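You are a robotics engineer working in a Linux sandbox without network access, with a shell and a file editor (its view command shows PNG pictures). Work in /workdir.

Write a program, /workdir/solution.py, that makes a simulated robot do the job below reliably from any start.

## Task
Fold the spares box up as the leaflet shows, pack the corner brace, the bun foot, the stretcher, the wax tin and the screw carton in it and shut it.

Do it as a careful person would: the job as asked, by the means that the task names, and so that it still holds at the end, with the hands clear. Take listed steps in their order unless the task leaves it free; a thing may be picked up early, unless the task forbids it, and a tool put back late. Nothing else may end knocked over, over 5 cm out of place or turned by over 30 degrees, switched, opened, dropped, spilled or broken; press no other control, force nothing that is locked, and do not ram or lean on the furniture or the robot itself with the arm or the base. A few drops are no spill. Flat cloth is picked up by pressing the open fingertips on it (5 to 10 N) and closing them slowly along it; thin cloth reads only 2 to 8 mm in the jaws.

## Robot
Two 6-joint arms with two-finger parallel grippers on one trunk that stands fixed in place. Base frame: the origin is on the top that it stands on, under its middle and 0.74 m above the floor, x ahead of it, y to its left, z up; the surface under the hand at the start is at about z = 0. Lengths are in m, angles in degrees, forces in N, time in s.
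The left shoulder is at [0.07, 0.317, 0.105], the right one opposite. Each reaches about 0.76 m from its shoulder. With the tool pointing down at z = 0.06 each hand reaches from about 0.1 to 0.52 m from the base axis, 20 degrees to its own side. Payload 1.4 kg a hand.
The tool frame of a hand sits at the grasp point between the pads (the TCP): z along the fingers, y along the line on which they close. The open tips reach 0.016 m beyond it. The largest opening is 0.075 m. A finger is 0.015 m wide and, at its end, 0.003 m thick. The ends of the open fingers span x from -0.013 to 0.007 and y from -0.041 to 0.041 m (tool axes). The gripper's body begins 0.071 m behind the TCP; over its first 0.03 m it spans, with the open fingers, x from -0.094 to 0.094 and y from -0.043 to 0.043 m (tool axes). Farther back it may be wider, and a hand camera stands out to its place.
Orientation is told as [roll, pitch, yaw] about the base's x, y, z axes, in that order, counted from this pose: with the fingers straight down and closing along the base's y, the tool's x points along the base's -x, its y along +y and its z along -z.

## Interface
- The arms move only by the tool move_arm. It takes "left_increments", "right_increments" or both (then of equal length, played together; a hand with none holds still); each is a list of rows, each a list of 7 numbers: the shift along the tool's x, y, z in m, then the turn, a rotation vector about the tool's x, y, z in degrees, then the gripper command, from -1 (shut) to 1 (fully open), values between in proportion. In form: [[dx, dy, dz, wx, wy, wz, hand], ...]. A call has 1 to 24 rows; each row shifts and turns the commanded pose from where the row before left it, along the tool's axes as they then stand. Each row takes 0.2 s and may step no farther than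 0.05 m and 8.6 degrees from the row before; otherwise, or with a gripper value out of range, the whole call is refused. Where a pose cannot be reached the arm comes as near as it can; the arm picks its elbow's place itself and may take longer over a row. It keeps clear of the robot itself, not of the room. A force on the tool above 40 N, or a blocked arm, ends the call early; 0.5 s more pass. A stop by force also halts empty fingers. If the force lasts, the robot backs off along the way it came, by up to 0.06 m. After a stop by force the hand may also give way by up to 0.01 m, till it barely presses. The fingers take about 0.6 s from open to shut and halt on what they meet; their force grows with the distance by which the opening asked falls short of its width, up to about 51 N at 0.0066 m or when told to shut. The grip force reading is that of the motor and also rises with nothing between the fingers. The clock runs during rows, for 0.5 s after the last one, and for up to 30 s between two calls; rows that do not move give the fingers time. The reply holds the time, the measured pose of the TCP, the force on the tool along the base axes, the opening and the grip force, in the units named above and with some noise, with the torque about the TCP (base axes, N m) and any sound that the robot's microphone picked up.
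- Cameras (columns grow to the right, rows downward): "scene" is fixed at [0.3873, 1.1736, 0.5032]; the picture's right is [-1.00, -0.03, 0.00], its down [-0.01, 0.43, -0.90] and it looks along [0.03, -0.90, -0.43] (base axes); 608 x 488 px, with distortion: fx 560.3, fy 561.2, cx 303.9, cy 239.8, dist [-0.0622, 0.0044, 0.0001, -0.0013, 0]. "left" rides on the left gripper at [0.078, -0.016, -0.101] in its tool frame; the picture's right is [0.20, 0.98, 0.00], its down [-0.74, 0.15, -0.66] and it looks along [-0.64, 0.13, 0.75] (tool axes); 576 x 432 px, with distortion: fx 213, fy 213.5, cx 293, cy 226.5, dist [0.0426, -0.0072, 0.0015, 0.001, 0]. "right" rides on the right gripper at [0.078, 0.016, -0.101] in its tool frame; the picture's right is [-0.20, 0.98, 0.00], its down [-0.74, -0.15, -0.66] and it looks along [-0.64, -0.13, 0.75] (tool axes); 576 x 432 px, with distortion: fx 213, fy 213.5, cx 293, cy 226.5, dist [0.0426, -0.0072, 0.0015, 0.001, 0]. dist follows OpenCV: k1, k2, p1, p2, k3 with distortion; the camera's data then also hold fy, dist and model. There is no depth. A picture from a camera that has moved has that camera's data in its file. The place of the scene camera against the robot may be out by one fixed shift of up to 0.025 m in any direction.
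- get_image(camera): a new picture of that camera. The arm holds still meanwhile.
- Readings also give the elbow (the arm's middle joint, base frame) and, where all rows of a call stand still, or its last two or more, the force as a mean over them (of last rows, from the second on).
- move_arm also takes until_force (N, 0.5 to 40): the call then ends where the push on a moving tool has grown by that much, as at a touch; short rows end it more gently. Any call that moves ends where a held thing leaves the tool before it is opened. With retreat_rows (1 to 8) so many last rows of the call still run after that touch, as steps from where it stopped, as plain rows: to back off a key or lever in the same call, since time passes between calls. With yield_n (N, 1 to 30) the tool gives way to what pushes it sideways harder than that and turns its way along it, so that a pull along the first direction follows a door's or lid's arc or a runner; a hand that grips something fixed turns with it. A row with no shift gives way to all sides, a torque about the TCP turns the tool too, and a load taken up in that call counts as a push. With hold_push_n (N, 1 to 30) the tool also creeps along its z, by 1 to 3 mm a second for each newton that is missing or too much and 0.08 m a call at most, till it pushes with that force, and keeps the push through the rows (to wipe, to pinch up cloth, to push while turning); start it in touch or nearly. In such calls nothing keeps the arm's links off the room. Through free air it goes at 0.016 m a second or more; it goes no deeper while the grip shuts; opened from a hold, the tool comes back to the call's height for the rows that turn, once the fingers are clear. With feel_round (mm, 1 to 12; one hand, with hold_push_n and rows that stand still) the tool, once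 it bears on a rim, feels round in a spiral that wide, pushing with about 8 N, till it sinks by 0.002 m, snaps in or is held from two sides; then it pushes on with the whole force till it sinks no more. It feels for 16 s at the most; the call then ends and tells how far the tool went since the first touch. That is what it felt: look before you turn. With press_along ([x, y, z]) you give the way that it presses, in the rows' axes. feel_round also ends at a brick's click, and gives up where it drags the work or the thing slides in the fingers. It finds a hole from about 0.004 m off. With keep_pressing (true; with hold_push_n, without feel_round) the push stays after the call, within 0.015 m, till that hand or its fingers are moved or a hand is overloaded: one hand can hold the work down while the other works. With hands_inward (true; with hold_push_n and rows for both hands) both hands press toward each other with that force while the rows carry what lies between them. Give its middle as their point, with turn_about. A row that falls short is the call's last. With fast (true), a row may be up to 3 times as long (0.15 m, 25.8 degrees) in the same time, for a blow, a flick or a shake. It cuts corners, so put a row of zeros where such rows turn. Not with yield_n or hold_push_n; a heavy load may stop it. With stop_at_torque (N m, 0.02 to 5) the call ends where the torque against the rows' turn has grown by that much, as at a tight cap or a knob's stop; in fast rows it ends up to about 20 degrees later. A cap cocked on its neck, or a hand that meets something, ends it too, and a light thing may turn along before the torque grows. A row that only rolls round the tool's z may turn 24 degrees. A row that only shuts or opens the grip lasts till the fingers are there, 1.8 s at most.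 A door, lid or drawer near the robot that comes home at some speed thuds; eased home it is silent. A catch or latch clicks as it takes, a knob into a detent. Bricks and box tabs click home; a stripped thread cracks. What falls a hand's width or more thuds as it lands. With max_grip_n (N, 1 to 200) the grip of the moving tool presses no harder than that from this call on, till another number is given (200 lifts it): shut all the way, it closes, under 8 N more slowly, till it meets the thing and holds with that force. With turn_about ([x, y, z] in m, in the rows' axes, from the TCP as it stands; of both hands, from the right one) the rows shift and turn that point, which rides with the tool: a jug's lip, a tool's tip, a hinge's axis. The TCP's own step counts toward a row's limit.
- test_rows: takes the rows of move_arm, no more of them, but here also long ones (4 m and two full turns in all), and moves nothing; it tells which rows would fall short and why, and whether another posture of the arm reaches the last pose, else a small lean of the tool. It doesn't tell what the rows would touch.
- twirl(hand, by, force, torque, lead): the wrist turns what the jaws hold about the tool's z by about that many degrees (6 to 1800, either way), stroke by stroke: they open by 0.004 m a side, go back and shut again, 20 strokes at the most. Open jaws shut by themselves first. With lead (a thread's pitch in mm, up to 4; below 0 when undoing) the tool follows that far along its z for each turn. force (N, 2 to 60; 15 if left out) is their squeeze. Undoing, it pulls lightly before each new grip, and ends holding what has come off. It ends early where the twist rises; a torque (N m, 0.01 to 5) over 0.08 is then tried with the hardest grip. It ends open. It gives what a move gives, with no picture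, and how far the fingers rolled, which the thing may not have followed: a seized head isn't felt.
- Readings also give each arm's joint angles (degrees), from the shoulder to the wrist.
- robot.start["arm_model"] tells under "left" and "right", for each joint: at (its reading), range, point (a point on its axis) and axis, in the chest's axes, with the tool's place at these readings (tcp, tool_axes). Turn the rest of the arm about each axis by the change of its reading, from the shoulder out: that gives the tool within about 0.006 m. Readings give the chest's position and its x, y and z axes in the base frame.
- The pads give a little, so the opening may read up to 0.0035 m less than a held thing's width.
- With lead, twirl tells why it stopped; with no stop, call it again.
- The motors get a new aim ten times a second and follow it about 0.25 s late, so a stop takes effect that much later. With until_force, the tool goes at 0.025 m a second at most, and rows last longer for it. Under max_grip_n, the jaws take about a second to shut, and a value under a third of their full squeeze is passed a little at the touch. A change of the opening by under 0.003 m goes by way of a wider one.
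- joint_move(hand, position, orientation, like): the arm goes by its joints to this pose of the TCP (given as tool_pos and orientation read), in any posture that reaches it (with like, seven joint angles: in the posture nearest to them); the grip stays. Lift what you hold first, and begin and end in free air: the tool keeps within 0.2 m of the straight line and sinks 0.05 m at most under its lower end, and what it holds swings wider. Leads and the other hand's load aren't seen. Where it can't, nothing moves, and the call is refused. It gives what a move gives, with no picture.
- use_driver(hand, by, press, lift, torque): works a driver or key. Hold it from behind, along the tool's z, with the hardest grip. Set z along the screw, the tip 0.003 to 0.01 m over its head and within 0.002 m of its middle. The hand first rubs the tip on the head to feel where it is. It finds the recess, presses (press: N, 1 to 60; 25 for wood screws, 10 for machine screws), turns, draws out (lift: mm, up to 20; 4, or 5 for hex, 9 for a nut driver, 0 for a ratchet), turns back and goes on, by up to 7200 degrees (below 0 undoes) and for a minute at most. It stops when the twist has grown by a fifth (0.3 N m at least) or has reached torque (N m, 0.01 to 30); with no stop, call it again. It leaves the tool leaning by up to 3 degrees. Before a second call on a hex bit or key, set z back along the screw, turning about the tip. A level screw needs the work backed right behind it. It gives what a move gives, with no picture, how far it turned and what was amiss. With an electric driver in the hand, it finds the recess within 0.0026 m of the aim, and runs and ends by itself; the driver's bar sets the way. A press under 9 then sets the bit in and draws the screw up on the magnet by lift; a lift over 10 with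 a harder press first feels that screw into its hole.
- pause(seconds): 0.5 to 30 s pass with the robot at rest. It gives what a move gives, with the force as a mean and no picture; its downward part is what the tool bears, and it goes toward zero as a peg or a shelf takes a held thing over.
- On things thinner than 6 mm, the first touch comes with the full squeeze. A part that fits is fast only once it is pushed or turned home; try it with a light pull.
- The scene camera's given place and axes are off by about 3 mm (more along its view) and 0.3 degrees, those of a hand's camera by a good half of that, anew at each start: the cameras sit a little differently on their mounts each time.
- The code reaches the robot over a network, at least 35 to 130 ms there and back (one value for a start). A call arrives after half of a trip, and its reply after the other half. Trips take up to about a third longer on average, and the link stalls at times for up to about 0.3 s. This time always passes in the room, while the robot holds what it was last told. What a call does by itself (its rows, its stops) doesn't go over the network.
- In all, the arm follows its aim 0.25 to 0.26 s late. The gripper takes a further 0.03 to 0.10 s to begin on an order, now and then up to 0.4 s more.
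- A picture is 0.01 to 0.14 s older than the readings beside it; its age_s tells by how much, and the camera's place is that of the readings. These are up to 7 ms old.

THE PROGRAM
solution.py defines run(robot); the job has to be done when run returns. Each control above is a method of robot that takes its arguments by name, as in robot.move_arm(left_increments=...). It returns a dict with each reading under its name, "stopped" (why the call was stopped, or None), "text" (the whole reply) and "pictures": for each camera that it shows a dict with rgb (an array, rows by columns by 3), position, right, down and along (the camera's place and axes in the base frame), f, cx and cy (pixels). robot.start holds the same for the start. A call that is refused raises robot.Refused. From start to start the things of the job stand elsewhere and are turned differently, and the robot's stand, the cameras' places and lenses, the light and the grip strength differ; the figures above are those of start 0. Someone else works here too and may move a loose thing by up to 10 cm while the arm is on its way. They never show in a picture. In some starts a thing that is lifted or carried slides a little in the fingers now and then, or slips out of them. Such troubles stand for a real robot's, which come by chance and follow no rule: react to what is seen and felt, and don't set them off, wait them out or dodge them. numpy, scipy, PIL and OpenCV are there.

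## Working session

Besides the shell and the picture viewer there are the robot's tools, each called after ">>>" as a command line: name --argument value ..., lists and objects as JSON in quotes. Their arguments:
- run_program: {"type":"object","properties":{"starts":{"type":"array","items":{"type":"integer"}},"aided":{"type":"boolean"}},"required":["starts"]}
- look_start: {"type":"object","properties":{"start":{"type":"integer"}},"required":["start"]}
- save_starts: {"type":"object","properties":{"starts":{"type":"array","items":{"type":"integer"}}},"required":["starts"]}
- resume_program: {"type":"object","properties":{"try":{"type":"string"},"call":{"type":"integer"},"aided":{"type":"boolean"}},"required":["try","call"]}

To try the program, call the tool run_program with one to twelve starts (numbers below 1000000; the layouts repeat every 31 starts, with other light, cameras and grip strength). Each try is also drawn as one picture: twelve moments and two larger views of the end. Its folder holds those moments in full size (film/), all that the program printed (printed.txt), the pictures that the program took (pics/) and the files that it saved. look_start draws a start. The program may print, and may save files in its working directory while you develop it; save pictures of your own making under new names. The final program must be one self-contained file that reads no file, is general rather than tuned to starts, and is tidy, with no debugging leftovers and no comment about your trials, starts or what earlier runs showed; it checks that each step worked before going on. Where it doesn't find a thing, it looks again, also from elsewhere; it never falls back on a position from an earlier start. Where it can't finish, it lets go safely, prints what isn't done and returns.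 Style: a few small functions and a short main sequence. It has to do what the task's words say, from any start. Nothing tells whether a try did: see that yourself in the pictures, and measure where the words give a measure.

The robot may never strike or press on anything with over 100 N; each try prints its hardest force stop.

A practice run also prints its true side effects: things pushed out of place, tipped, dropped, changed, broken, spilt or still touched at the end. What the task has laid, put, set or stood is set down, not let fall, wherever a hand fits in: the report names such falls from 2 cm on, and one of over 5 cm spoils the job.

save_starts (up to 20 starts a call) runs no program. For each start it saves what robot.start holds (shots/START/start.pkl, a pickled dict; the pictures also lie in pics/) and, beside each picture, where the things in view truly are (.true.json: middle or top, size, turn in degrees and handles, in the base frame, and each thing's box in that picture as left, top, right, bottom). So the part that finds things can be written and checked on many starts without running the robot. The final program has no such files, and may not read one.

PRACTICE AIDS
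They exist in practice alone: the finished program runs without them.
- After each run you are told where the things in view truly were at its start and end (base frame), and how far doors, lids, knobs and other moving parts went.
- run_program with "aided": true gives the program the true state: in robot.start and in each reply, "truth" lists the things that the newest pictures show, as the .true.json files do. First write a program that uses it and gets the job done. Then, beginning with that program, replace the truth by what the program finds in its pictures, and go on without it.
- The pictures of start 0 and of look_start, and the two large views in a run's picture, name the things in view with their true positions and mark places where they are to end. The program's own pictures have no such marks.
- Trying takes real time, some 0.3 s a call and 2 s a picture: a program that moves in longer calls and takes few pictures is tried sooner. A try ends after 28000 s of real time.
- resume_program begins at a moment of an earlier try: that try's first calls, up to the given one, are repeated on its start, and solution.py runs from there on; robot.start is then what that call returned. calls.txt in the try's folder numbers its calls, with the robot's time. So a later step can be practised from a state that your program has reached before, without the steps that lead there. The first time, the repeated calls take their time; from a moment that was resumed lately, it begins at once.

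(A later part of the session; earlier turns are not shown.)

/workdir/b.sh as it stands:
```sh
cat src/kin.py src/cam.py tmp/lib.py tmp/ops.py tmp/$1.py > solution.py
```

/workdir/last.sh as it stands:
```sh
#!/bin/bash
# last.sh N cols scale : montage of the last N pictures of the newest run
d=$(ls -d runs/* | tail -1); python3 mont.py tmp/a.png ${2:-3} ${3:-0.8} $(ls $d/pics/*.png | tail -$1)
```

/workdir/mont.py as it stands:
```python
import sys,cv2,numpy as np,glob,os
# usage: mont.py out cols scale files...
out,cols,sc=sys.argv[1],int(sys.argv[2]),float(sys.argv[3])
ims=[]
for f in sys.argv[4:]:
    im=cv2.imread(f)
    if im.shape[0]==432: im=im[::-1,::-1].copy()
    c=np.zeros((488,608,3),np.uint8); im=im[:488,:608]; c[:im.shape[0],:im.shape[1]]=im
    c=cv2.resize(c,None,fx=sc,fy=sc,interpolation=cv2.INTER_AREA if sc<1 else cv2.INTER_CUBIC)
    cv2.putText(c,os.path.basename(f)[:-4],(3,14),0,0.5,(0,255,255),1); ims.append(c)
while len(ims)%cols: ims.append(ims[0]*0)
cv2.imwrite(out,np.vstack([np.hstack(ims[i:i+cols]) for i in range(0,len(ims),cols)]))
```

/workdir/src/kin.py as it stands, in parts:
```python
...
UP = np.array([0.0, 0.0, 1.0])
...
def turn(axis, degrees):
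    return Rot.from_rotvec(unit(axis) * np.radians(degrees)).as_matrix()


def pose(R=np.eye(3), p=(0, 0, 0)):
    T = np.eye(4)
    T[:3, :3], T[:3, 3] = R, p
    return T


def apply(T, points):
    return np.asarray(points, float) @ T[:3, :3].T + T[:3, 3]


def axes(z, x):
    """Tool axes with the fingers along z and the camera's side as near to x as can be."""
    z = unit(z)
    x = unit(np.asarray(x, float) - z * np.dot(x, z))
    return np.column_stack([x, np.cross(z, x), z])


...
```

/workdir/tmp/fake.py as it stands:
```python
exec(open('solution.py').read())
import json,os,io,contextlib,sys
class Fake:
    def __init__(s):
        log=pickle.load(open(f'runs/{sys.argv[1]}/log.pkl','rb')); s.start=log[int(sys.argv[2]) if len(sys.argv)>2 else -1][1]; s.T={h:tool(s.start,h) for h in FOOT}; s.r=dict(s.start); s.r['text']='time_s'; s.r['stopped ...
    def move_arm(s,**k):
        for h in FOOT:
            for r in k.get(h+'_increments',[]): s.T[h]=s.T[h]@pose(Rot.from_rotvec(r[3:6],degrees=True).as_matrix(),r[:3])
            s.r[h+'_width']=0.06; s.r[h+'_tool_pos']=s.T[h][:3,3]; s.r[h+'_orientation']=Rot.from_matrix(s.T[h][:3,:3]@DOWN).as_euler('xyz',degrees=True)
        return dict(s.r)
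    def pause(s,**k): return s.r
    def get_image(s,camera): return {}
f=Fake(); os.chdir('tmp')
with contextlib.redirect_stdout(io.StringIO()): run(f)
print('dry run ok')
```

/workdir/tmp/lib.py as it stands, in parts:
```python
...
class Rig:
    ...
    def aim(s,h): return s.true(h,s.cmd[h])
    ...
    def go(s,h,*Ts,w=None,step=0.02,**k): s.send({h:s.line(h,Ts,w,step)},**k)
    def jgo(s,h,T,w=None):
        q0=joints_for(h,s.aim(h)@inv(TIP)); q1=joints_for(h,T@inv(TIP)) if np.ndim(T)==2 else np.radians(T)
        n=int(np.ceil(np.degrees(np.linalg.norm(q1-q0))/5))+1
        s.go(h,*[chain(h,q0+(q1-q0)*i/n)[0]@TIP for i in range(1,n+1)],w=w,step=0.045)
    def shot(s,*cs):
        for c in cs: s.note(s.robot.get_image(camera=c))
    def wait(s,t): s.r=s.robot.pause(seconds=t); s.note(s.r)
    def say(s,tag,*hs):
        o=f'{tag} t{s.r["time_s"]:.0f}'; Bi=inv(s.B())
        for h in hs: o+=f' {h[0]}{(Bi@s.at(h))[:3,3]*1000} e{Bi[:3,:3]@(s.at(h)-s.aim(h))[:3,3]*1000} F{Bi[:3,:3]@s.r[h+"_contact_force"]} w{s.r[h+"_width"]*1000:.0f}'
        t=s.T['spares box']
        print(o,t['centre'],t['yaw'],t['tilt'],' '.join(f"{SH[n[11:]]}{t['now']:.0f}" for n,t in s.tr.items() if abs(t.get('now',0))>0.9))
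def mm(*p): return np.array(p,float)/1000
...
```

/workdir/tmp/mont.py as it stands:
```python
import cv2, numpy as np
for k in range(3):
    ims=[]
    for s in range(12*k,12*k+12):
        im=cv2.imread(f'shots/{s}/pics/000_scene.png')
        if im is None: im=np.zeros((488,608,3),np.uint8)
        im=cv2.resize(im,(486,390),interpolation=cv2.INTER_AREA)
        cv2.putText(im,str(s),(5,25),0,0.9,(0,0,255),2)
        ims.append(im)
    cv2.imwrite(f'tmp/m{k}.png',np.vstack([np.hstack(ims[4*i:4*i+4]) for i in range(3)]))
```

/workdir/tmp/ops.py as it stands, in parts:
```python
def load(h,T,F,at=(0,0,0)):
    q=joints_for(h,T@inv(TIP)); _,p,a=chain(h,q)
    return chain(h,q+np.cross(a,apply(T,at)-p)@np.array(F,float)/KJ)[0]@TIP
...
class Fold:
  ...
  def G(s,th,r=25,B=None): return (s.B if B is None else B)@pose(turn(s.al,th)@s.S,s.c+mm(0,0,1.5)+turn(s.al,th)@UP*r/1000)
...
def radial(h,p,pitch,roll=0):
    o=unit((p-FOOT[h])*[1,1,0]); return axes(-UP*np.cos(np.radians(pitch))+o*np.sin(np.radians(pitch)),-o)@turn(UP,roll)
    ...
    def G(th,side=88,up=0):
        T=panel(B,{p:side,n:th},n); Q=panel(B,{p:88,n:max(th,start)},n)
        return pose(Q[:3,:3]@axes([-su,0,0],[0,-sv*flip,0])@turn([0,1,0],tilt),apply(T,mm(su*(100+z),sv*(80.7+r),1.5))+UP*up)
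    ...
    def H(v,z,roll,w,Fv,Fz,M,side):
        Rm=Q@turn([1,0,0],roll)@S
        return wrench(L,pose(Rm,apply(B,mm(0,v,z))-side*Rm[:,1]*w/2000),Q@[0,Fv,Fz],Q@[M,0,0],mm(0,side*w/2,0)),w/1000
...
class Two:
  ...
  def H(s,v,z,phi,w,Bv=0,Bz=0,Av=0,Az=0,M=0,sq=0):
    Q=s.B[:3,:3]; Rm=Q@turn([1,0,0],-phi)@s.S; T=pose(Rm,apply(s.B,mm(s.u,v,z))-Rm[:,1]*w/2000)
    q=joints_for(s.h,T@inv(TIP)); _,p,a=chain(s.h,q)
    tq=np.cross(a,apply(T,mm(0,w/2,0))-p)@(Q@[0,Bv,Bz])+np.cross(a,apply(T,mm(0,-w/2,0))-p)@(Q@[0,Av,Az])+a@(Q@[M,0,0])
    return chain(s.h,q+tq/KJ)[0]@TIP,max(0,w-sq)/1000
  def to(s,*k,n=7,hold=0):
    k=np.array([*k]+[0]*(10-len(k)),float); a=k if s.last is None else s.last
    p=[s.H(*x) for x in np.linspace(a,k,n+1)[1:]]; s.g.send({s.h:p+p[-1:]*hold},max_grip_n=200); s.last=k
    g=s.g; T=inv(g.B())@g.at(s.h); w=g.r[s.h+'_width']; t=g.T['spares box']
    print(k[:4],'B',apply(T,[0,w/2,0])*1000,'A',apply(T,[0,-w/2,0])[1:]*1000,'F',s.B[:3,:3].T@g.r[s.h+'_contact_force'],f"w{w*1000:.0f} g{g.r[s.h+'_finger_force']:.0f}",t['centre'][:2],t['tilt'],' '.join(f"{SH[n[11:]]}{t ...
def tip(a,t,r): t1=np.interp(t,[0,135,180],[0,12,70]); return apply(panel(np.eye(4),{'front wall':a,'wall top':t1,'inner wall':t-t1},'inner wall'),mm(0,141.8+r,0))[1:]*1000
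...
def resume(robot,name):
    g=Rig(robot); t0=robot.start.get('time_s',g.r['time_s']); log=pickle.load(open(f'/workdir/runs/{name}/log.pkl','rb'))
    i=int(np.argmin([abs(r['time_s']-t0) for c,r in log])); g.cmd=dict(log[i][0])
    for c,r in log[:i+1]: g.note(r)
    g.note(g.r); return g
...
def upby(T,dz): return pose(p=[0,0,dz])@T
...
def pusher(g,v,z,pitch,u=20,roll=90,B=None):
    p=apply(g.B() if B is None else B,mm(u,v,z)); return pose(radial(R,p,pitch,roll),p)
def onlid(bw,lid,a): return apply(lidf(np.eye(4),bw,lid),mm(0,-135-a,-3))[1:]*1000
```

>>> resume_program --try "046_start0" --call 460 --aided true

```text
start 0: the program ran to its end; ended at 1000 s after 29 calls; force stops 0; side effects: none; picture: runs/047_start0/film.png
truly, at the start (base frame, m): spares box middle [0.322, 0.347, 0.002], turned 147.0 degrees; corner brace middle [0.435, 0.632, 0.016], turned -178.0 degrees; spares box inside top [0.321, 0.346, 0.003], turned 147.0 degrees; bun foot middle [0.523, 0.565, 0.014], turned -6.0 degrees; stretcher middle [0.657, 0.497, 0.011], turned -155.0 degrees; wax tin middle [0.284, -0.018, 0.011], turned -149.0 degrees; screw carton middle [0.14, -0.204, 0.013], turned -78.0 degrees; spares box right front ear middle [0.275, 0.509, 0.002], turned to -0.0 degrees (shut 90.0, open 0.0); spares box right side middle [0.215, 0.417, 0.002], turned to 0.0 degrees (shut 90.0, open 0.0); spares box right back ear middle [0.156, 0.325, 0.002], turned to 0.0 degrees (shut 90.0, open 0.0); tape measure middle [0.198, -0.071, 0.019], turned -49.0 degrees; spares box front wall middle [0.382, 0.439, 0.002], turned to -0.0 degrees (shut 90.0, open 0.0); spares box wall top middle [0.397, 0.463, 0.002], turned to -0.0 degrees (shut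 90.0, open 0.0); spares box inner wall middle [0.413, 0.487, 0.002], turned to -0.0 degrees (shut 90.0, open 0.0); spares box back wall middle [0.262, 0.255, 0.002], turned to -0.0 degrees (shut 90.0, open 0.0); spares box right lid wing middle [0.105, 0.229, 0.002], turned to 0.0 degrees (shut 90.0, open 0.0)
truly, at the end (base frame, m): spares box middle [0.38, 0.341, 0.002], turned 143.0 degrees; corner brace middle [0.353, 0.365, 0.019], turned 142.0 degrees; spares box inside top [0.379, 0.339, 0.003], turned 143.0 degrees; bun foot middle [0.408, 0.326, 0.017], turned 63.0 degrees; stretcher middle [0.409, 0.375, 0.014], turned 142.0 degrees; wax tin middle [0.32, 0.325, 0.014], turned -34.0 degrees; screw carton middle [0.385, 0.271, 0.016], turned -39.0 degrees; spares box wall top middle [0.429, 0.405, 0.053], turned to 80.6 degrees (shut 90.0, open 0.0); spares box inner wall middle [0.427, 0.402, 0.029], turned to 98.5 degrees (shut 90.0, open 0.0); spares box front wall middle [0.431, 0.408, 0.027], turned to 89.5 degrees (shut 90.0, open 0.0); spares box left back ear middle [0.386, 0.225, 0.028], turned to 74.3 degrees (shut 90.0, open 0.0); spares box right front ear middle [0.371, 0.449, 0.028], turned to 89.6 degrees (shut 90.0, open 0.0); spares box back wall middle [0.314, 0.254, 0.002], turned to -0.0 degrees (shut 90.0, open 0.0); spares box right side middle [0.299, 0.403, 0.027], turned to 88.8 degrees (shut 90.0, open 0.0); spares box left front ear middle [0.487, 0.361, 0.028], turned to 89.8 degrees (shut 90.0, open 0.0); spares box left lid wing middle [0.339, 0.119, 0.054], turned to 75.9 degrees (shut 90.0, open 0.0)
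truly, parts that move: spares box right front ear turns from 90 (shut) to 0 (open) degrees: -0 at the start, -0 to 89.6 on the way, 89.6 at the end; spares box right side turns from 90 (shut) to 0 (open) degrees: 0 at the start, 0 to 88.9 on the way, 88.8 at the end; spares box right back ear turns from 90 (shut) to 0 (open) degrees: 0 at the start, 0 to 74 on the way, 74 at the end; spares box front wall turns from 90 (shut) to 0 (open) degrees: -0 at the start, -0 to 89.5 on the way, 89.5 at the end; spares box wall top turns from 90 (shut) to 0 (open) degrees: -0 at the start, -0 to 80.8 on the way, 80.6 at the end; spares box inner wall turns from 90 (shut) to 0 (open) degrees: -0 at the start, -0 to 98.5 on the way, 98.5 at the end; spares box back wall turns from 90 (shut) to 0 (open) degrees: -0 at the start, -0 to 2.7 on the way, -0 at the end; spares box right lid wing turns from 90 (shut) to 0 (open) degrees: 0 at the start, 0 to 70.1 on the way, 70.1 at the end
under t974 r[  20.1 -279.5   52.8] e[-1.6 -3.7  0.8] F[-0.4 -1.9  0.9] w0 [0.348, 0.289, 0.002] 140.0 0 FL64 WT81 LID20 FW90 IW98 RFE90 LW76 LFE90
10 40 t978 r[  22.5 -252.1  101. ] e[-0.5 -4.  -2.1] F[-0.3  0.8 -1.1] w0 [0.353, 0.297, 0.002] 140.0 0 FL64 WT81 LID38 IW98 FW90 RFE90 LW76 LFE90 RW70
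30 50 t983 r[  22.6 -197.1  149. ] e[-1.8 -4.7 -0.2] F[-0.5 -0.9 -0.2] w0 [0.357, 0.304, 0.002] 140.0 0 FL64 WT81 LID57 IW98 FW90 RFE90 LW76 LFE90 RS89
50 55 t988 r[  18.9 -174.9  167.5] e[-2.8 -3.5  5.2] F[-0.2 -1.8  0.4] w0 [0.38, 0.341, 0.002] 143.0 0 FL74 WT81 LID60 IW98 FW90 LW76 RFE90 RS89 LFE90
62 58 t991 r[  20.4 -135.   159.1] e[-3.4 -2.9  2.2] F[-0.5 -0.  -0.8] w0 [0.38, 0.341, 0.002] 143.0 0 WT81 IW98 FW90 RFE90 LID25 FL74 LW76 RS89 LFE90
68 60 t994 r[  24.2 -115.   152.7] e[-0.6 -2.5  2.8] F[ 0.8 -0.9  0. ] w0 [0.38, 0.341, 0.002] 143.0 0 WT81 IW98 FW90 RFE90 LW76 RS89 LID25 LFE90 LBE74
74 62 t997 r[ 25.4 -96.7 144.7] e[-0.4 -2.6  4.3] F[ 0.2  0.3 -0.5] w0 [0.38, 0.341, 0.002] 143.0 0 WT81 IW98 FW90 RFE90 LBE74 RS89 LFE90 LW76 LID25
80 64 t1000 r[ 26.  -80.  131.4] e[-0.6 -2.7  2.7] F[ 0.2 -1.   0.1] w0 [0.38, 0.341, 0.002] 143.0 0 WT81 IW98 FW90 LBE74 RFE90 RS89 LFE90 LW76
```

```bash
cd /workdir && ./last.sh 6 3 0.85
```

```text
(no output)
```

View /workdir/tmp/a.png

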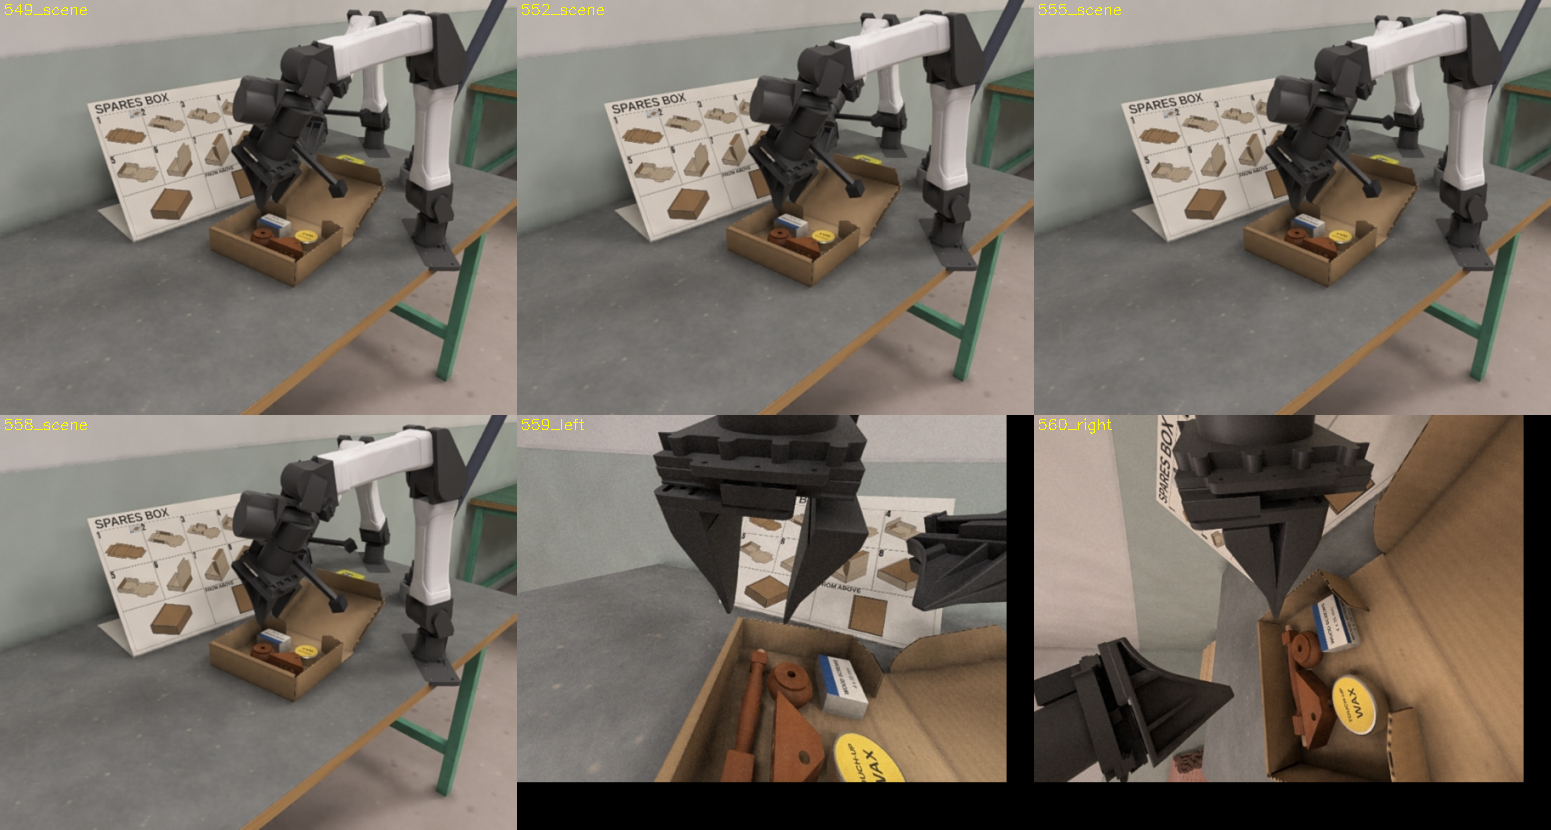

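```bash
cd /workdir && cat >> tmp/ops.py <<'E'
def holdfront(g):
    B=g.B(); G=lambda z: B@pose(turn([1,0,0],-10)@axes([0,0,-1],[-1,0,0])@turn([0,1,0],-20),mm(0,81,z))
    g.jgo(L,G(85),w=.035); g.go(L,G(38)); g.go(L,G(38),w=0,max_grip_n=15)
E
sed -i "s/if abs(t.get('now',0))>0.9))\$/if abs(t.get('now',0))>0.9 and SH[n[11:]] not in HIDE))/" tmp/lib.py; echo "HIDE=set()" >> tmp/lib.py
cat > tmp/exp9.py <<'E'
HIDE={'WT','IW','FW','RFE','LFE'}
def run(robot):
    g=resume(robot,'046_start0'); B=g.B()
    p=apply(B,mm(-20,80,120)); g.jgo(L,pose(B[:3,:3]@axes([0,0,-1],[-1,0,0])@turn([0,1,0],-30),p)); holdfront(g)
    g.jgo(R,pusher(g,-360,110,45,100),w=0); g.jgo(R,pusher(g,-315,65,65)); g.go(R,pusher(g,-255,52,65),step=.008); g.shot('right'); g.say('under',R)
    for bw,lid,pitch in ((10,40,70),(30,50,70),(50,55,70),(62,58,65),(68,60,65),(74,62,60),(80,64,60)):
        g.go(R,pusher(g,*onlid(bw,lid,115),pitch,B=B),step=.006); g.wait(1); g.shot('scene','right'); g.say(f'{bw} {lid}',R)
    g.shot('left','right')
E
sh b.sh exp9; python3 tmp/fake.py 046_start0 2>&1 | tail -6
```

```text
dry run ok
```

>>> resume_program --try "046_start0" --call 460 --aided true

```text
start 0: the program ran to its end; ended at 1005 s after 39 calls; force stops 0; side effects: spares front is still touched; spares inner is still touched; spares lid is still touched; picture: runs/048_start0/film.png
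truly, at the start (base frame, m): spares box middle [0.322, 0.347, 0.002], turned 147.0 degrees; corner brace middle [0.435, 0.632, 0.016], turned -178.0 degrees; spares box inside top [0.321, 0.346, 0.003], turned 147.0 degrees; bun foot middle [0.523, 0.565, 0.014], turned -6.0 degrees; stretcher middle [0.657, 0.497, 0.011], turned -155.0 degrees; wax tin middle [0.284, -0.018, 0.011], turned -149.0 degrees; screw carton middle [0.14, -0.204, 0.013], turned -78.0 degrees; spares box right front ear middle [0.275, 0.509, 0.002], turned to -0.0 degrees (shut 90.0, open 0.0); spares box right side middle [0.215, 0.417, 0.002], turned to 0.0 degrees (shut 90.0, open 0.0); spares box right back ear middle [0.156, 0.325, 0.002], turned to 0.0 degrees (shut 90.0, open 0.0); tape measure middle [0.198, -0.071, 0.019], turned -49.0 degrees; spares box front wall middle [0.382, 0.439, 0.002], turned to -0.0 degrees (shut 90.0, open 0.0); spares box wall top middle [0.397, 0.463, 0.002], turned to -0.0 degrees (shut 90.0, open 0.0); spares box inner wall middle [0.413, 0.487, 0.002], turned to -0.0 degrees (shut 90.0, open 0.0); spares box back wall middle [0.262, 0.255, 0.002], turned to -0.0 degrees (shut 90.0, open 0.0); spares box right lid wing middle [0.105, 0.229, 0.002], turned to 0.0 degrees (shut 90.0, open 0.0)
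truly, at the end (base frame, m): spares box middle [0.339, 0.274, 0.01], turned 140.0 degrees; corner brace middle [0.316, 0.304, 0.026], turned 140.0 degrees; spares box inside top [0.338, 0.273, 0.011], turned 140.0 degrees; bun foot middle [0.369, 0.262, 0.024], turned 61.0 degrees; stretcher middle [0.371, 0.311, 0.017], turned 140.0 degrees; wax tin middle [0.279, 0.262, 0.026], turned -36.0 degrees; screw carton middle [0.343, 0.206, 0.029], turned -42.0 degrees; spares box wall top middle [0.394, 0.34, 0.053], turned to 80.6 degrees (shut 90.0, open 0.0); spares box inner wall middle [0.39, 0.335, 0.029], turned to 98.5 degrees (shut 90.0, open 0.0); spares box front wall middle [0.394, 0.34, 0.027], turned to 89.5 degrees (shut 90.0, open 0.0); spares box lid flap middle [0.343, 0.279, 0.124], turned to 73.3 degrees (shut 90.0, open 0.0); spares box right front ear middle [0.336, 0.384, 0.028], turned to 89.6 degrees (shut 90.0, open 0.0); spares box lid middle [0.293, 0.219, 0.085], turned to 121.5 degrees (shut 90.0, open 0.0); spares box left lid wing middle [0.386, 0.158, 0.076], turned to 48.7 degrees (shut 90.0, open 0.0); spares box left back ear middle [0.342, 0.161, 0.044], turned to 74.3 degrees (shut 90.0, open 0.0); spares box right side middle [0.262, 0.341, 0.035], turned to 88.7 degrees (shut 90.0, open 0.0)
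truly, parts that move: spares box right front ear turns from 90 (shut) to 0 (open) degrees: -0 at the start, -0 to 89.6 on the way, 89.6 at the end; spares box right side turns from 90 (shut) to 0 (open) degrees: 0 at the start, 0 to 88.9 on the way, 88.7 at the end; spares box right back ear turns from 90 (shut) to 0 (open) degrees: 0 at the start, 0 to 74.1 on the way, 74.1 at the end; spares box front wall turns from 90 (shut) to 0 (open) degrees: -0 at the start, -0 to 89.5 on the way, 89.5 at the end; spares box wall top turns from 90 (shut) to 0 (open) degrees: -0 at the start, -0 to 80.6 on the way, 80.6 at the end; spares box inner wall turns from 90 (shut) to 0 (open) degrees: -0 at the start, -0 to 98.5 on the way, 98.5 at the end; spares box back wall turns from 90 (shut) to 0 (open) degrees: -0 at the start, -0.2 to 13 on the way, 13 at the end; spares box right lid wing turns from 90 (shut) to 0 (open) degrees: 0 at the start, 0 to 70.1 on the way, 61.1 at the end
under t978 r[  20.1 -257.1   52.7] e[ 0.1 -2.1  0.7] F[ 0.4 -0.3  1.3] w0 [0.337, 0.272, 0.002] 140.0 0 FL73 LID28 LW76 RS89 LS89 RW70
10 40 t983 r[  17.6 -216.4   94.9] e[-0.9 -3.5 -0.6] F[ 0.3 -1.4  0.6] w0 [0.338, 0.272, 0.002] 140.0 0 FL73 LID45 LW76 RS89 LS89 RW70 BW3
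30 50 t988 r[  17.1 -160.4  136. ] e[-2.  -5.7 -3.3] F[ 0.3 -1.3 -0.3] w0 [0.338, 0.273, 0.008] 140.0 4 LID61 FL73 LW76 RS89 RW70 LS89 BW10 LBE74
50 55 t992 r[ 16.6 -99.8 149.5] e[-2.5 -6.2 -3.1] F[ 0.  -1.3 -1.1] w0 [0.338, 0.273, 0.01] 140.0 5 LID86 FL73 LW76 RS89 LBE74 BW12 RW70 LS89
62 58 t996 r[ 16.6 -61.5 148.7] e[-2.6 -5.   0.5] F[ 0.1 -1.9  0.6] w0 [0.338, 0.273, 0.01] 140.0 5 FL73 LID103 LW75 LBE74 RS89 BW11 RW70 LS89
68 60 t999 r[ 15.7 -43.1 144.1] e[-3.4 -4.9  2.1] F[-0.5 -2.5  0.4] w0 [0.338, 0.273, 0.009] 140.0 5 FL73 LID112 LW70 LBE74 RS89 BW10 RW70 LS89
74 62 t1002 r[ 15.3 -25.1 138.5] e[-3.8 -4.4  5.1] F[-0.  -1.2  0.7] w0 [0.338, 0.273, 0.009] 140.0 5 FL73 LID118 LW61 LBE74 RS89 BW10 LS89 RW61
80 64 t1005 r[ 14.3 -11.1 132.8] e[-4.7 -4.9 10. ] F[ 0.5 -2.3  1.1] w0 [0.339, 0.274, 0.01] 140.0 6 FL73 LID122 LW49 LBE74 RS89 LS89 BW13 RBE74
```

```bash
cd /workdir && ./last.sh 6 3 0.85
```

```text
(no output)
```

View /workdir/tmp/a.png

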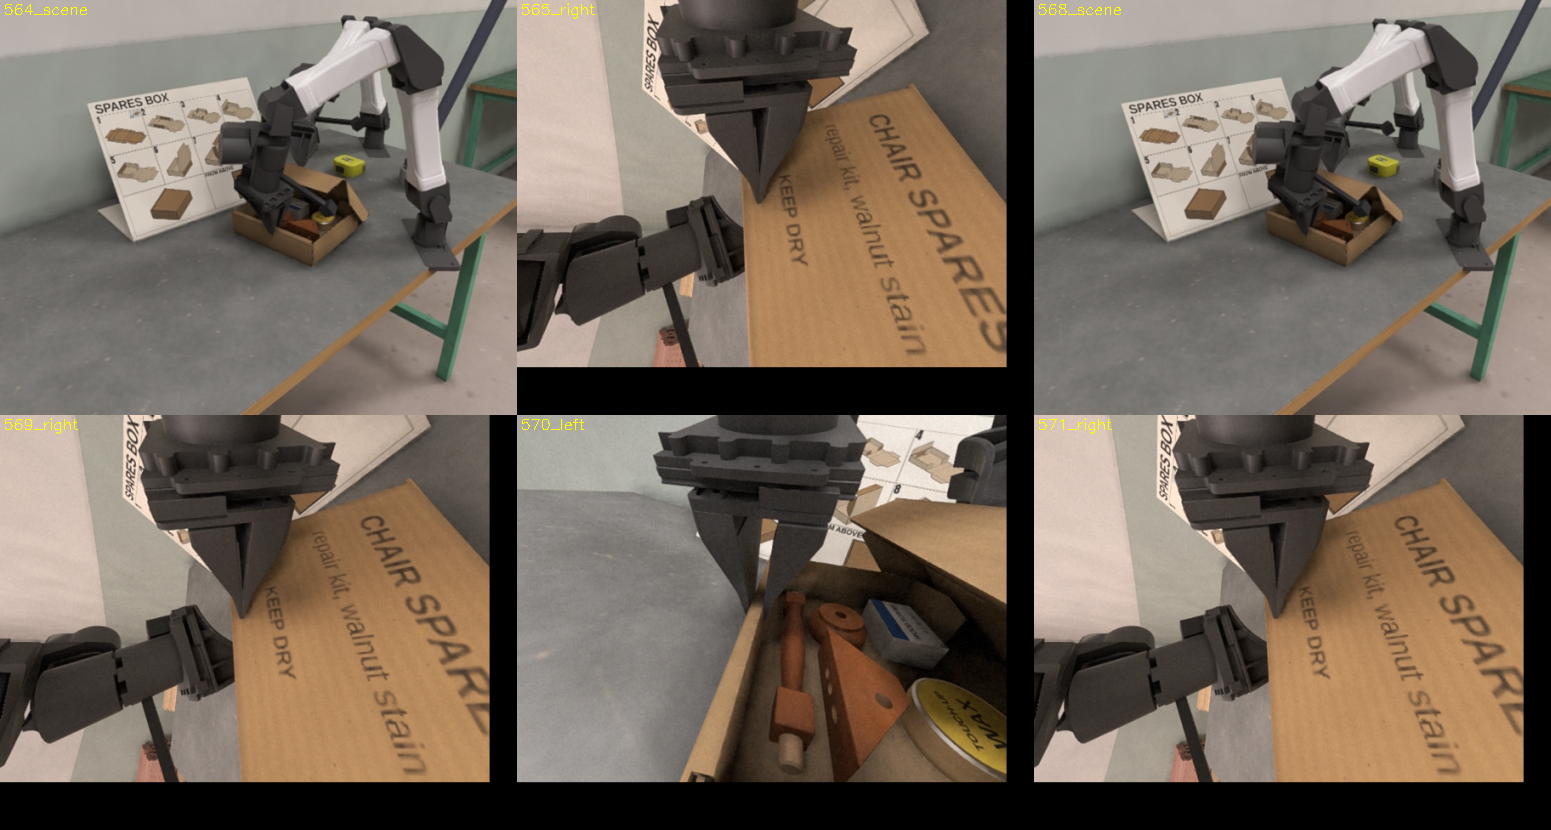

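```bash
cd /workdir && cat > tmp/exp9.py <<'E'
HIDE={'WT','IW','FW','RFE','LFE'}
def run(robot):
    g=resume(robot,'046_start0'); B=g.B()
    p=apply(B,mm(-20,0,120)); Q=B[:3,:3]@turn([1,0,0],-25)@axes([0,0,-1],[-1,0,0])@turn([0,1,0],-15); g.jgo(L,pose(Q,p),w=0)
    T=pose(Q,apply(B,mm(-38,-42,24))); g.go(L,upby(T,.015),w=0); g.go(L,T,step=.004); g.go(L,load(L,T,-UP*28),step=.008)
    g.jgo(R,pusher(g,-360,110,45,100),w=0); g.go(R,g.aim(R),w=0); g.jgo(R,pusher(g,-315,65,65)); g.go(R,pusher(g,-255,52,65),step=.008); g.shot('right'); g.say('under',R)
    for v,z,pitch,Fv,Fz in ((-200,35,70,1,1),(-165,15,70,2,1),(-150,15,70,3,3),(-140,35,70,4,4),(-125,50,70,5,4),(-110,55,70,7,3),(-97,55,70,8,1),(-87,50,70,10,0),(-87,50,70,16,0),(-110,50,70,3,0),(-160,60,70,0,0)):
        g.go(R,load(R,pusher(g,v,z,pitch,0,B=B),B[:3,:3]@[0,Fv,Fz]),step=.005); g.wait(1); g.shot('left'); g.say(f'{v} {z}',R)
        if z==50: g.shot('scene','right')
E
sh b.sh exp9; python3 tmp/fake.py 046_start0 2>&1 | tail -6
```

```text
dry run ok
```

>>> resume_program --try "046_start0" --call 460 --aided true

```text
start 0: the program ran to its end; ended at 1021 s after 51 calls; force stops 0; side effects: spares lid is still touched; spares wax is still touched; picture: runs/049_start0/film.png
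truly, at the start (base frame, m): spares box middle [0.322, 0.347, 0.002], turned 147.0 degrees; corner brace middle [0.435, 0.632, 0.016], turned -178.0 degrees; spares box inside top [0.321, 0.346, 0.003], turned 147.0 degrees; bun foot middle [0.523, 0.565, 0.014], turned -6.0 degrees; stretcher middle [0.657, 0.497, 0.011], turned -155.0 degrees; wax tin middle [0.284, -0.018, 0.011], turned -149.0 degrees; screw carton middle [0.14, -0.204, 0.013], turned -78.0 degrees; spares box right front ear middle [0.275, 0.509, 0.002], turned to -0.0 degrees (shut 90.0, open 0.0); spares box right side middle [0.215, 0.417, 0.002], turned to 0.0 degrees (shut 90.0, open 0.0); spares box right back ear middle [0.156, 0.325, 0.002], turned to 0.0 degrees (shut 90.0, open 0.0); tape measure middle [0.198, -0.071, 0.019], turned -49.0 degrees; spares box front wall middle [0.382, 0.439, 0.002], turned to -0.0 degrees (shut 90.0, open 0.0); spares box wall top middle [0.397, 0.463, 0.002], turned to -0.0 degrees (shut 90.0, open 0.0); spares box inner wall middle [0.413, 0.487, 0.002], turned to -0.0 degrees (shut 90.0, open 0.0); spares box back wall middle [0.262, 0.255, 0.002], turned to -0.0 degrees (shut 90.0, open 0.0); spares box right lid wing middle [0.105, 0.229, 0.002], turned to 0.0 degrees (shut 90.0, open 0.0)
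truly, at the end (base frame, m): spares box middle [0.337, 0.273, 0.001], turned 140.0 degrees; corner brace middle [0.313, 0.302, 0.018], turned 140.0 degrees; spares box inside top [0.336, 0.272, 0.003], turned 140.0 degrees; bun foot middle [0.366, 0.26, 0.017], turned 61.0 degrees; stretcher middle [0.368, 0.309, 0.014], turned 140.0 degrees; wax tin middle [0.276, 0.263, 0.013], turned -30.0 degrees; screw carton middle [0.34, 0.204, 0.016], turned -42.0 degrees; spares box lid middle [0.228, 0.143, 0.073], turned to 63.4 degrees (shut 90.0, open 0.0); spares box right back ear middle [0.223, 0.253, 0.028], turned to 74.6 degrees (shut 90.0, open 0.0); spares box right side middle [0.258, 0.338, 0.027], turned to 88.7 degrees (shut 90.0, open 0.0); spares box back wall middle [0.267, 0.189, 0.002], turned to 0.7 degrees (shut 90.0, open 0.0); spares box left lid wing middle [0.318, 0.087, 0.084], turned to 66.8 degrees (shut 90.0, open 0.0); spares box lid flap middle [0.21, 0.12, 0.165], turned to 40.9 degrees (shut 90.0, open 0.0); spares box left back ear middle [0.338, 0.158, 0.028], turned to 74.8 degrees (shut 90.0, open 0.0); spares box right lid wing middle [0.157, 0.221, 0.084], turned to 66.8 degrees (shut 90.0, open 0.0); spares box inner wall middle [0.386, 0.332, 0.029], turned to 98.5 degrees (shut 90.0, open 0.0)
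truly, parts that move: spares box right front ear turns from 90 (shut) to 0 (open) degrees: -0 at the start, -0 to -0 on the way, -0 at the end; spares box right side turns from 90 (shut) to 0 (open) degrees: 0 at the start, 0 to 88.9 on the way, 88.7 at the end; spares box right back ear turns from 90 (shut) to 0 (open) degrees: 0 at the start, 0 to 74.6 on the way, 74.6 at the end; spares box front wall turns from 90 (shut) to 0 (open) degrees: -0 at the start, -0 to 89.5 on the way, 89.5 at the end; spares box wall top turns from 90 (shut) to 0 (open) degrees: -0 at the start, -0 to 80.6 on the way, 80.6 at the end; spares box inner wall turns from 90 (shut) to 0 (open) degrees: -0 at the start, -0 to 98.5 on the way, 98.5 at the end; spares box back wall turns from 90 (shut) to 0 (open) degrees: -0 at the start, -0 to 14 on the way, 0.7 at the end; spares box right lid wing turns from 90 (shut) to 0 (open) degrees: 0 at the start, 0 to 70.1 on the way, 66.8 at the end
under t978 r[  20.9 -257.1   52.7] e[ 0.9 -2.1  0.7] F[-0.  -0.6 -0.1] w0 [0.336, 0.272, 0.001] 140.0 0 FL73 RBE74 RS89 LID28 LW76 LBE74
-200 35 t983 r[   3.4 -196.7   47.2] e[ 2.5 -3.3 -0.7] F[ 0.3 -1.1 -0.1] w0 [0.336, 0.272, 0.001] 140.0 0 LID40 RBE74 RS89 FL73 LW76 BW3 RW70
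-165 15 t987 r[   3.6 -158.4   31.3] e[ 0.5 -3.4 -1. ] F[ 1.1 -0.5  0.4] w0 [0.336, 0.272, 0.001] 140.0 0 LID45 RBE74 RS89 BW4 LW76 LBE74 FL73
-150 15 t991 r[   0.8 -143.4   37. ] e[ -2.6 -11.9 -20. ] F[ 0.9 -3.3 -0.1] w0 [0.336, 0.272, 0.001] 140.0 0 LID50 RBE74 RS89 BW12 LBE74 LW76 RW70
-140 35 t994 r[   1.1 -135.3   49.5] e[ -3.9 -17.9 -43.1] F[-0.  -2.9 -2.8] w0 [0.336, 0.272, 0.001] 140.0 0 LID65 RBE74 RS89 BW14 LBE75 LW76 RW70
-125 50 t998 r[   2.7 -108.5   95.9] e[ -4.9  -7.7 -17. ] F[ 0.4 -1.5 -1.6] w0 [0.336, 0.272, 0.001] 140.0 0 LID91 RBE75 RS89 FL73 BW13 RW70 LW76 LBE75
-110 55 t1001 r[  9.2 -89.1 113.9] e[-4.1 -5.4 -1.5] F[-0.3 -0.6 -0.1] w0 [0.336, 0.272, 0.001] 140.0 0 LID101 RBE75 RS89 FL73 RW70 BW10 LW76 LBE75
-97 55 t1004 r[ 11.5 -78.3 105.7] e[-5.9 -5.3  9. ] F[ 0.9 -3.1  2.2] w0 [0.336, 0.272, 0.001] 140.0 0 LID111 RBE75 RS89 FL53 RW70 LW72 BW6 LBE75
-87 50 t1007 r[ 12.7 -68.2 102.6] e[-10.3  -5.8  14.2] F[-0.6 -6.4  2.2] w0 [0.337, 0.273, 0.001] 140.0 0 LID115 RBE75 RS89 RW67 FL20 BW9 LW67 LBE75
-87 50 t1011 r[ 20.6 -59.8 112.4] e[-17.4 -10.   -0.3] F[-0.4 -5.6  2.1] w0 [0.337, 0.273, 0.001] 140.0 0 LID114 RBE75 RS89 FL18 RW67 LW67 BW11 LBE75
-110 50 t1016 r[   8.8 -100.9   71.3] e[ 2.4  1.8 10.2] F[ 0.6 -0.3  1.6] w0 [0.337, 0.273, 0.001] 140.0 0 LID112 RBE75 RS89 BW3 LBE75 RW67 LW67 FL41
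-160 60 t1021 r[   1.3 -161.6   59.1] e[ 1.4 -0.2 -0.9] F[ 0.2  0.6 -0.2] w0 [0.337, 0.273, 0.001] 140.0 0 LID63 RBE75 RS89 LW67 FL41 LBE75 RW67
```

```bash
cd /workdir && sed -i 's/B@pose(turn(\[1,0,0\],-10)@axes(\[0,0,-1\],\[-1,0,0\])@turn(\[0,1,0\],-20),mm(0,81,z))/B@pose(axes([0,0,-1],[-1,0,0])@turn([0,1,0],-20),mm(0,81,z))/' tmp/ops.py; cat > tmp/exp9.py <<'E'
HIDE={'WT','IW','FW','RFE','LFE','RS','LS'}
def run(robot):
    g=resume(robot,'046_start0'); B=g.B()
    p=apply(B,mm(-20,0,120)); Q=B[:3,:3]@turn([1,0,0],-25)@axes([0,0,-1],[-1,0,0])@turn([0,1,0],-15); g.jgo(L,pose(Q,p),w=0)
    T=pose(Q,apply(B,mm(-38,-42,24))); g.go(L,upby(T,.015),w=0); g.go(L,T,step=.004); g.go(L,load(L,T,-UP*28),step=.008)
    g.jgo(R,pusher(g,-360,110,45,100),w=0); g.go(R,g.aim(R),w=0); g.jgo(R,pusher(g,-315,65,65)); g.go(R,pusher(g,-255,45,65),step=.008); g.shot('right'); g.say('under',R)
    def push(*K):
      for v,z,pitch,Fv,Fz in K:
        g.go(R,load(R,pusher(g,v,z,pitch,-10,B=B),B[:3,:3]@[0,Fv,Fz]),step=.005); g.wait(1); g.shot('left'); g.say(f'{v} {z}',R)
    push((-190,20,70,0,0),(-150,7,70,0,0),(-125,4,70,0,0),(-115,4,70,0,1),(-115,4,70,0,4),(-115,10,70,1,5),(-110,22,70,2,4),(-103,30,70,3,2))
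    g.shot('scene','right')
E
sh b.sh exp9; python3 tmp/fake.py 046_start0 2>&1 | tail -6
```

```text
dry run ok
```

>>> resume_program --try "046_start0" --call 460 --aided true

```text
start 0: the program ran to its end; ended at 1006 s after 36 calls; force stops 0; side effects: spares back is still touched; spares lid is still touched; spares wax is still touched; picture: runs/050_start0/film.png
truly, at the start (base frame, m): spares box middle [0.322, 0.347, 0.002], turned 147.0 degrees; corner brace middle [0.435, 0.632, 0.016], turned -178.0 degrees; spares box inside top [0.321, 0.346, 0.003], turned 147.0 degrees; bun foot middle [0.523, 0.565, 0.014], turned -6.0 degrees; stretcher middle [0.657, 0.497, 0.011], turned -155.0 degrees; wax tin middle [0.284, -0.018, 0.011], turned -149.0 degrees; screw carton middle [0.14, -0.204, 0.013], turned -78.0 degrees; spares box right front ear middle [0.275, 0.509, 0.002], turned to -0.0 degrees (shut 90.0, open 0.0); spares box right side middle [0.215, 0.417, 0.002], turned to 0.0 degrees (shut 90.0, open 0.0); spares box right back ear middle [0.156, 0.325, 0.002], turned to 0.0 degrees (shut 90.0, open 0.0); tape measure middle [0.198, -0.071, 0.019], turned -49.0 degrees; spares box front wall middle [0.382, 0.439, 0.002], turned to -0.0 degrees (shut 90.0, open 0.0); spares box wall top middle [0.397, 0.463, 0.002], turned to -0.0 degrees (shut 90.0, open 0.0); spares box inner wall middle [0.413, 0.487, 0.002], turned to -0.0 degrees (shut 90.0, open 0.0); spares box back wall middle [0.262, 0.255, 0.002], turned to -0.0 degrees (shut 90.0, open 0.0); spares box right lid wing middle [0.105, 0.229, 0.002], turned to 0.0 degrees (shut 90.0, open 0.0)
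truly, at the end (base frame, m): spares box middle [0.338, 0.28, 0.001], turned 140.0 degrees; corner brace middle [0.314, 0.309, 0.018], turned 140.0 degrees; spares box inside top [0.337, 0.279, 0.003], turned 140.0 degrees; bun foot middle [0.367, 0.267, 0.017], turned 61.0 degrees; stretcher middle [0.369, 0.317, 0.014], turned 140.0 degrees; wax tin middle [0.277, 0.269, 0.013], turned -31.0 degrees; screw carton middle [0.341, 0.211, 0.016], turned -42.0 degrees; spares box back wall middle [0.268, 0.196, 0.008], turned to 14.2 degrees (shut 90.0, open 0.0); spares box right back ear middle [0.224, 0.26, 0.028], turned to 74.5 degrees (shut 90.0, open 0.0); spares box right side middle [0.26, 0.346, 0.027], turned to 88.5 degrees (shut 90.0, open 0.0); spares box lid middle [0.23, 0.151, 0.085], turned to 49.8 degrees (shut 90.0, open 0.0); spares box left back ear middle [0.339, 0.165, 0.028], turned to 74.7 degrees (shut 90.0, open 0.0); spares box inner wall middle [0.387, 0.339, 0.029], turned to 98.5 degrees (shut 90.0, open 0.0); spares box left lid wing middle [0.318, 0.098, 0.096], turned to 75.9 degrees (shut 90.0, open 0.0); spares box wall top middle [0.39, 0.342, 0.053], turned to 80.6 degrees (shut 90.0, open 0.0); spares box front wall middle [0.392, 0.345, 0.027], turned to 89.5 degrees (shut 90.0, open 0.0)
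truly, parts that move: spares box right front ear turns from 90 (shut) to 0 (open) degrees: -0 at the start, -0 to -0 on the way, -0 at the end; spares box right side turns from 90 (shut) to 0 (open) degrees: 0 at the start, 0 to 88.9 on the way, 88.5 at the end; spares box right back ear turns from 90 (shut) to 0 (open) degrees: 0 at the start, 0 to 74.5 on the way, 74.5 at the end; spares box front wall turns from 90 (shut) to 0 (open) degrees: -0 at the start, -0 to 89.5 on the way, 89.5 at the end; spares box wall top turns from 90 (shut) to 0 (open) degrees: -0 at the start, -0 to 80.6 on the way, 80.6 at the end; spares box inner wall turns from 90 (shut) to 0 (open) degrees: -0 at the start, -0 to 98.5 on the way, 98.5 at the end; spares box back wall turns from 90 (shut) to 0 (open) degrees: -0 at the start, -0 to 14.2 on the way, 14.2 at the end; spares box right lid wing turns from 90 (shut) to 0 (open) degrees: 0 at the start, 0 to 70.1 on the way, 70 at the end
under t978 r[  20.4 -257.5   45.2] e[ 0.4 -2.5  0.2] F[ 0.3 -0.3 -0.8] w0 [0.336, 0.272, 0.001] 140.0 0 FL73 RBE74 LID28 LW76 LBE74
-190 20 t984 r[  -5.1 -190.7   22.7] e[ 4.9 -0.7  2.7] F[ 1.8 -0.9 -0.2] w0 [0.336, 0.272, 0.001] 140.0 0 LID40 RBE74 BW2 FL73 LW76 RW70
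-150 7 t988 r[  -5.  -150.2   11.7] e[ 5.  -0.2  4.7] F[ 2.2 -1.3  3.6] w0 [0.336, 0.272, 0.001] 140.0 0 LID47 BW4 RBE74 LBE74 LW76
-125 4 t991 r[  -7.8 -132.7   11.6] e[ 2.2 -7.7  7.6] F[ 4.5 -8.1  5.4] w0 [0.336, 0.272, 0.001] 140.0 0 BW12 RBE74 LID46 LBE74 LW76
-115 4 t994 r[  -8.4 -129.    10.6] e[  1.4 -16.2  -3.9] F[  4.7 -11.7   5.3] w0 [0.336, 0.274, 0.001] 140.0 0 BW13 RBE74 LID48 LBE74 LW76
-115 4 t997 r[  -8.2 -129.1   12.3] e[  4.2 -23.3 -34.4] F[ 3.9 -8.4 -0.2] w0 [0.337, 0.276, 0.001] 140.0 0 BW13 RBE74 LID47 LBE74 LW76
-115 10 t1001 r[  -7.5 -128.1   13.1] e[  2.8 -26.6 -54.8] F[ 2.9 -6.2 -3.4] w0 [0.337, 0.277, 0.001] 140.0 0 BW14 RBE74 LID47 LBE74 LW76
-110 22 t1003 r[  -7.3 -127.1   13.7] e[ -0.3 -30.7 -60. ] F[ 2.6 -6.  -4.7] w0 [0.337, 0.277, 0.001] 140.0 0 BW14 RBE74 LID48 LBE75 LW76
-103 30 t1006 r[  -6.4 -127.9   13.1] e[ -4.8 -32.8 -50.7] F[ 2.7 -8.  -4.5] w0 [0.338, 0.28, 0.001] 140.0 0 BW14 RBE74 LID50 LBE75 LW76
```

```bash
cd /workdir && cat >> tmp/ops.py <<'E'
def backwall(g):
    B=g.B(); Q=B[:3,:3]@axes([0,0,-1],[0,-1,0])@turn([0,1,0],22); H=lambda v,z: pose(Q,apply(B,mm(0,v,z)))
    g.jgo(L,H(-100,75),w=.075); g.go(L,H(-125,50),H(-128,8),step=.01); g.shot('left'); g.say('behind',L)
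    g.go(L,H(-90,6),step=.005); g.say('in',L); g.go(L,H(-84,3),load(L,H(-82,3),-UP*15),step=.005); g.shot('left'); g.say('down',L)
    g.jgo(R,pusher(g,-360,110,45,100),w=0); g.go(R,g.aim(R),w=0); g.jgo(R,pusher(g,-315,65,65)); g.go(R,pusher(g,-255,45,65),step=.008); g.shot('right'); g.say('under',R)
    push(g,B,(-190,15,70),(-145,5,70),(-132,12,70),(-126,28,70),(-118,40,70),(-110,46,70))
def push(g,B,*K,u=0):
    for v,z,pitch in K: g.go(R,pusher(g,v,z,pitch,u,B=B),step=.005); g.wait(1); g.shot('left'); g.say(f'{v} {z}',R)
E
sed -i 's/s.go(h,\*\[chain(h,q0+(q1-q0)\*i\/n)\[0\]@TIP for i in range(1,n+1)\],w=w,step=0.045)/s.go(h,*[chain(h,q0+(q1-q0)*i\/n)[0]@TIP for i in range(1,n+1)],w=w,step=0.045)/' tmp/lib.py
cat > tmp/exp9.py <<'E'
HIDE={'WT','IW','FW','RFE','LFE','RS','LS'}
def run(robot):
    g=resume(robot,'042_start0'); B=g.B(); p=apply(B,mm(30,-100,130)); g.jgo(L,pose(radial(L,p,10),p))
    backwall(g); g.shot('scene','right')
E
sh b.sh exp9; python3 tmp/fake.py 042_start0 2>&1 | tail -6; tail -3 runs/042_start0/calls.txt
```

```text
dry run ok
330 702.9 s move_arm
331 702.9 s get_image
332 703.0 s get_image
```

```bash
cd /workdir && sed -i 's/g.jgo(L,H(-100,75),w=.075); g.go(L,H(-125,50),H(-128,8),step=.01)/g.jgo(L,H(-175,75),w=.075); g.go(L,H(-175,35),H(-150,17),step=.01)/; s/g.go(L,H(-90,6),step=.005); g.say/g.go(L,H(-125,7),H(-100,6),step=.005); g.say/' tmp/ops.py; sh b.sh exp9; python3 tmp/fake.py 042_start0 2>&1 | tail -6
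```

```text
dry run ok
```

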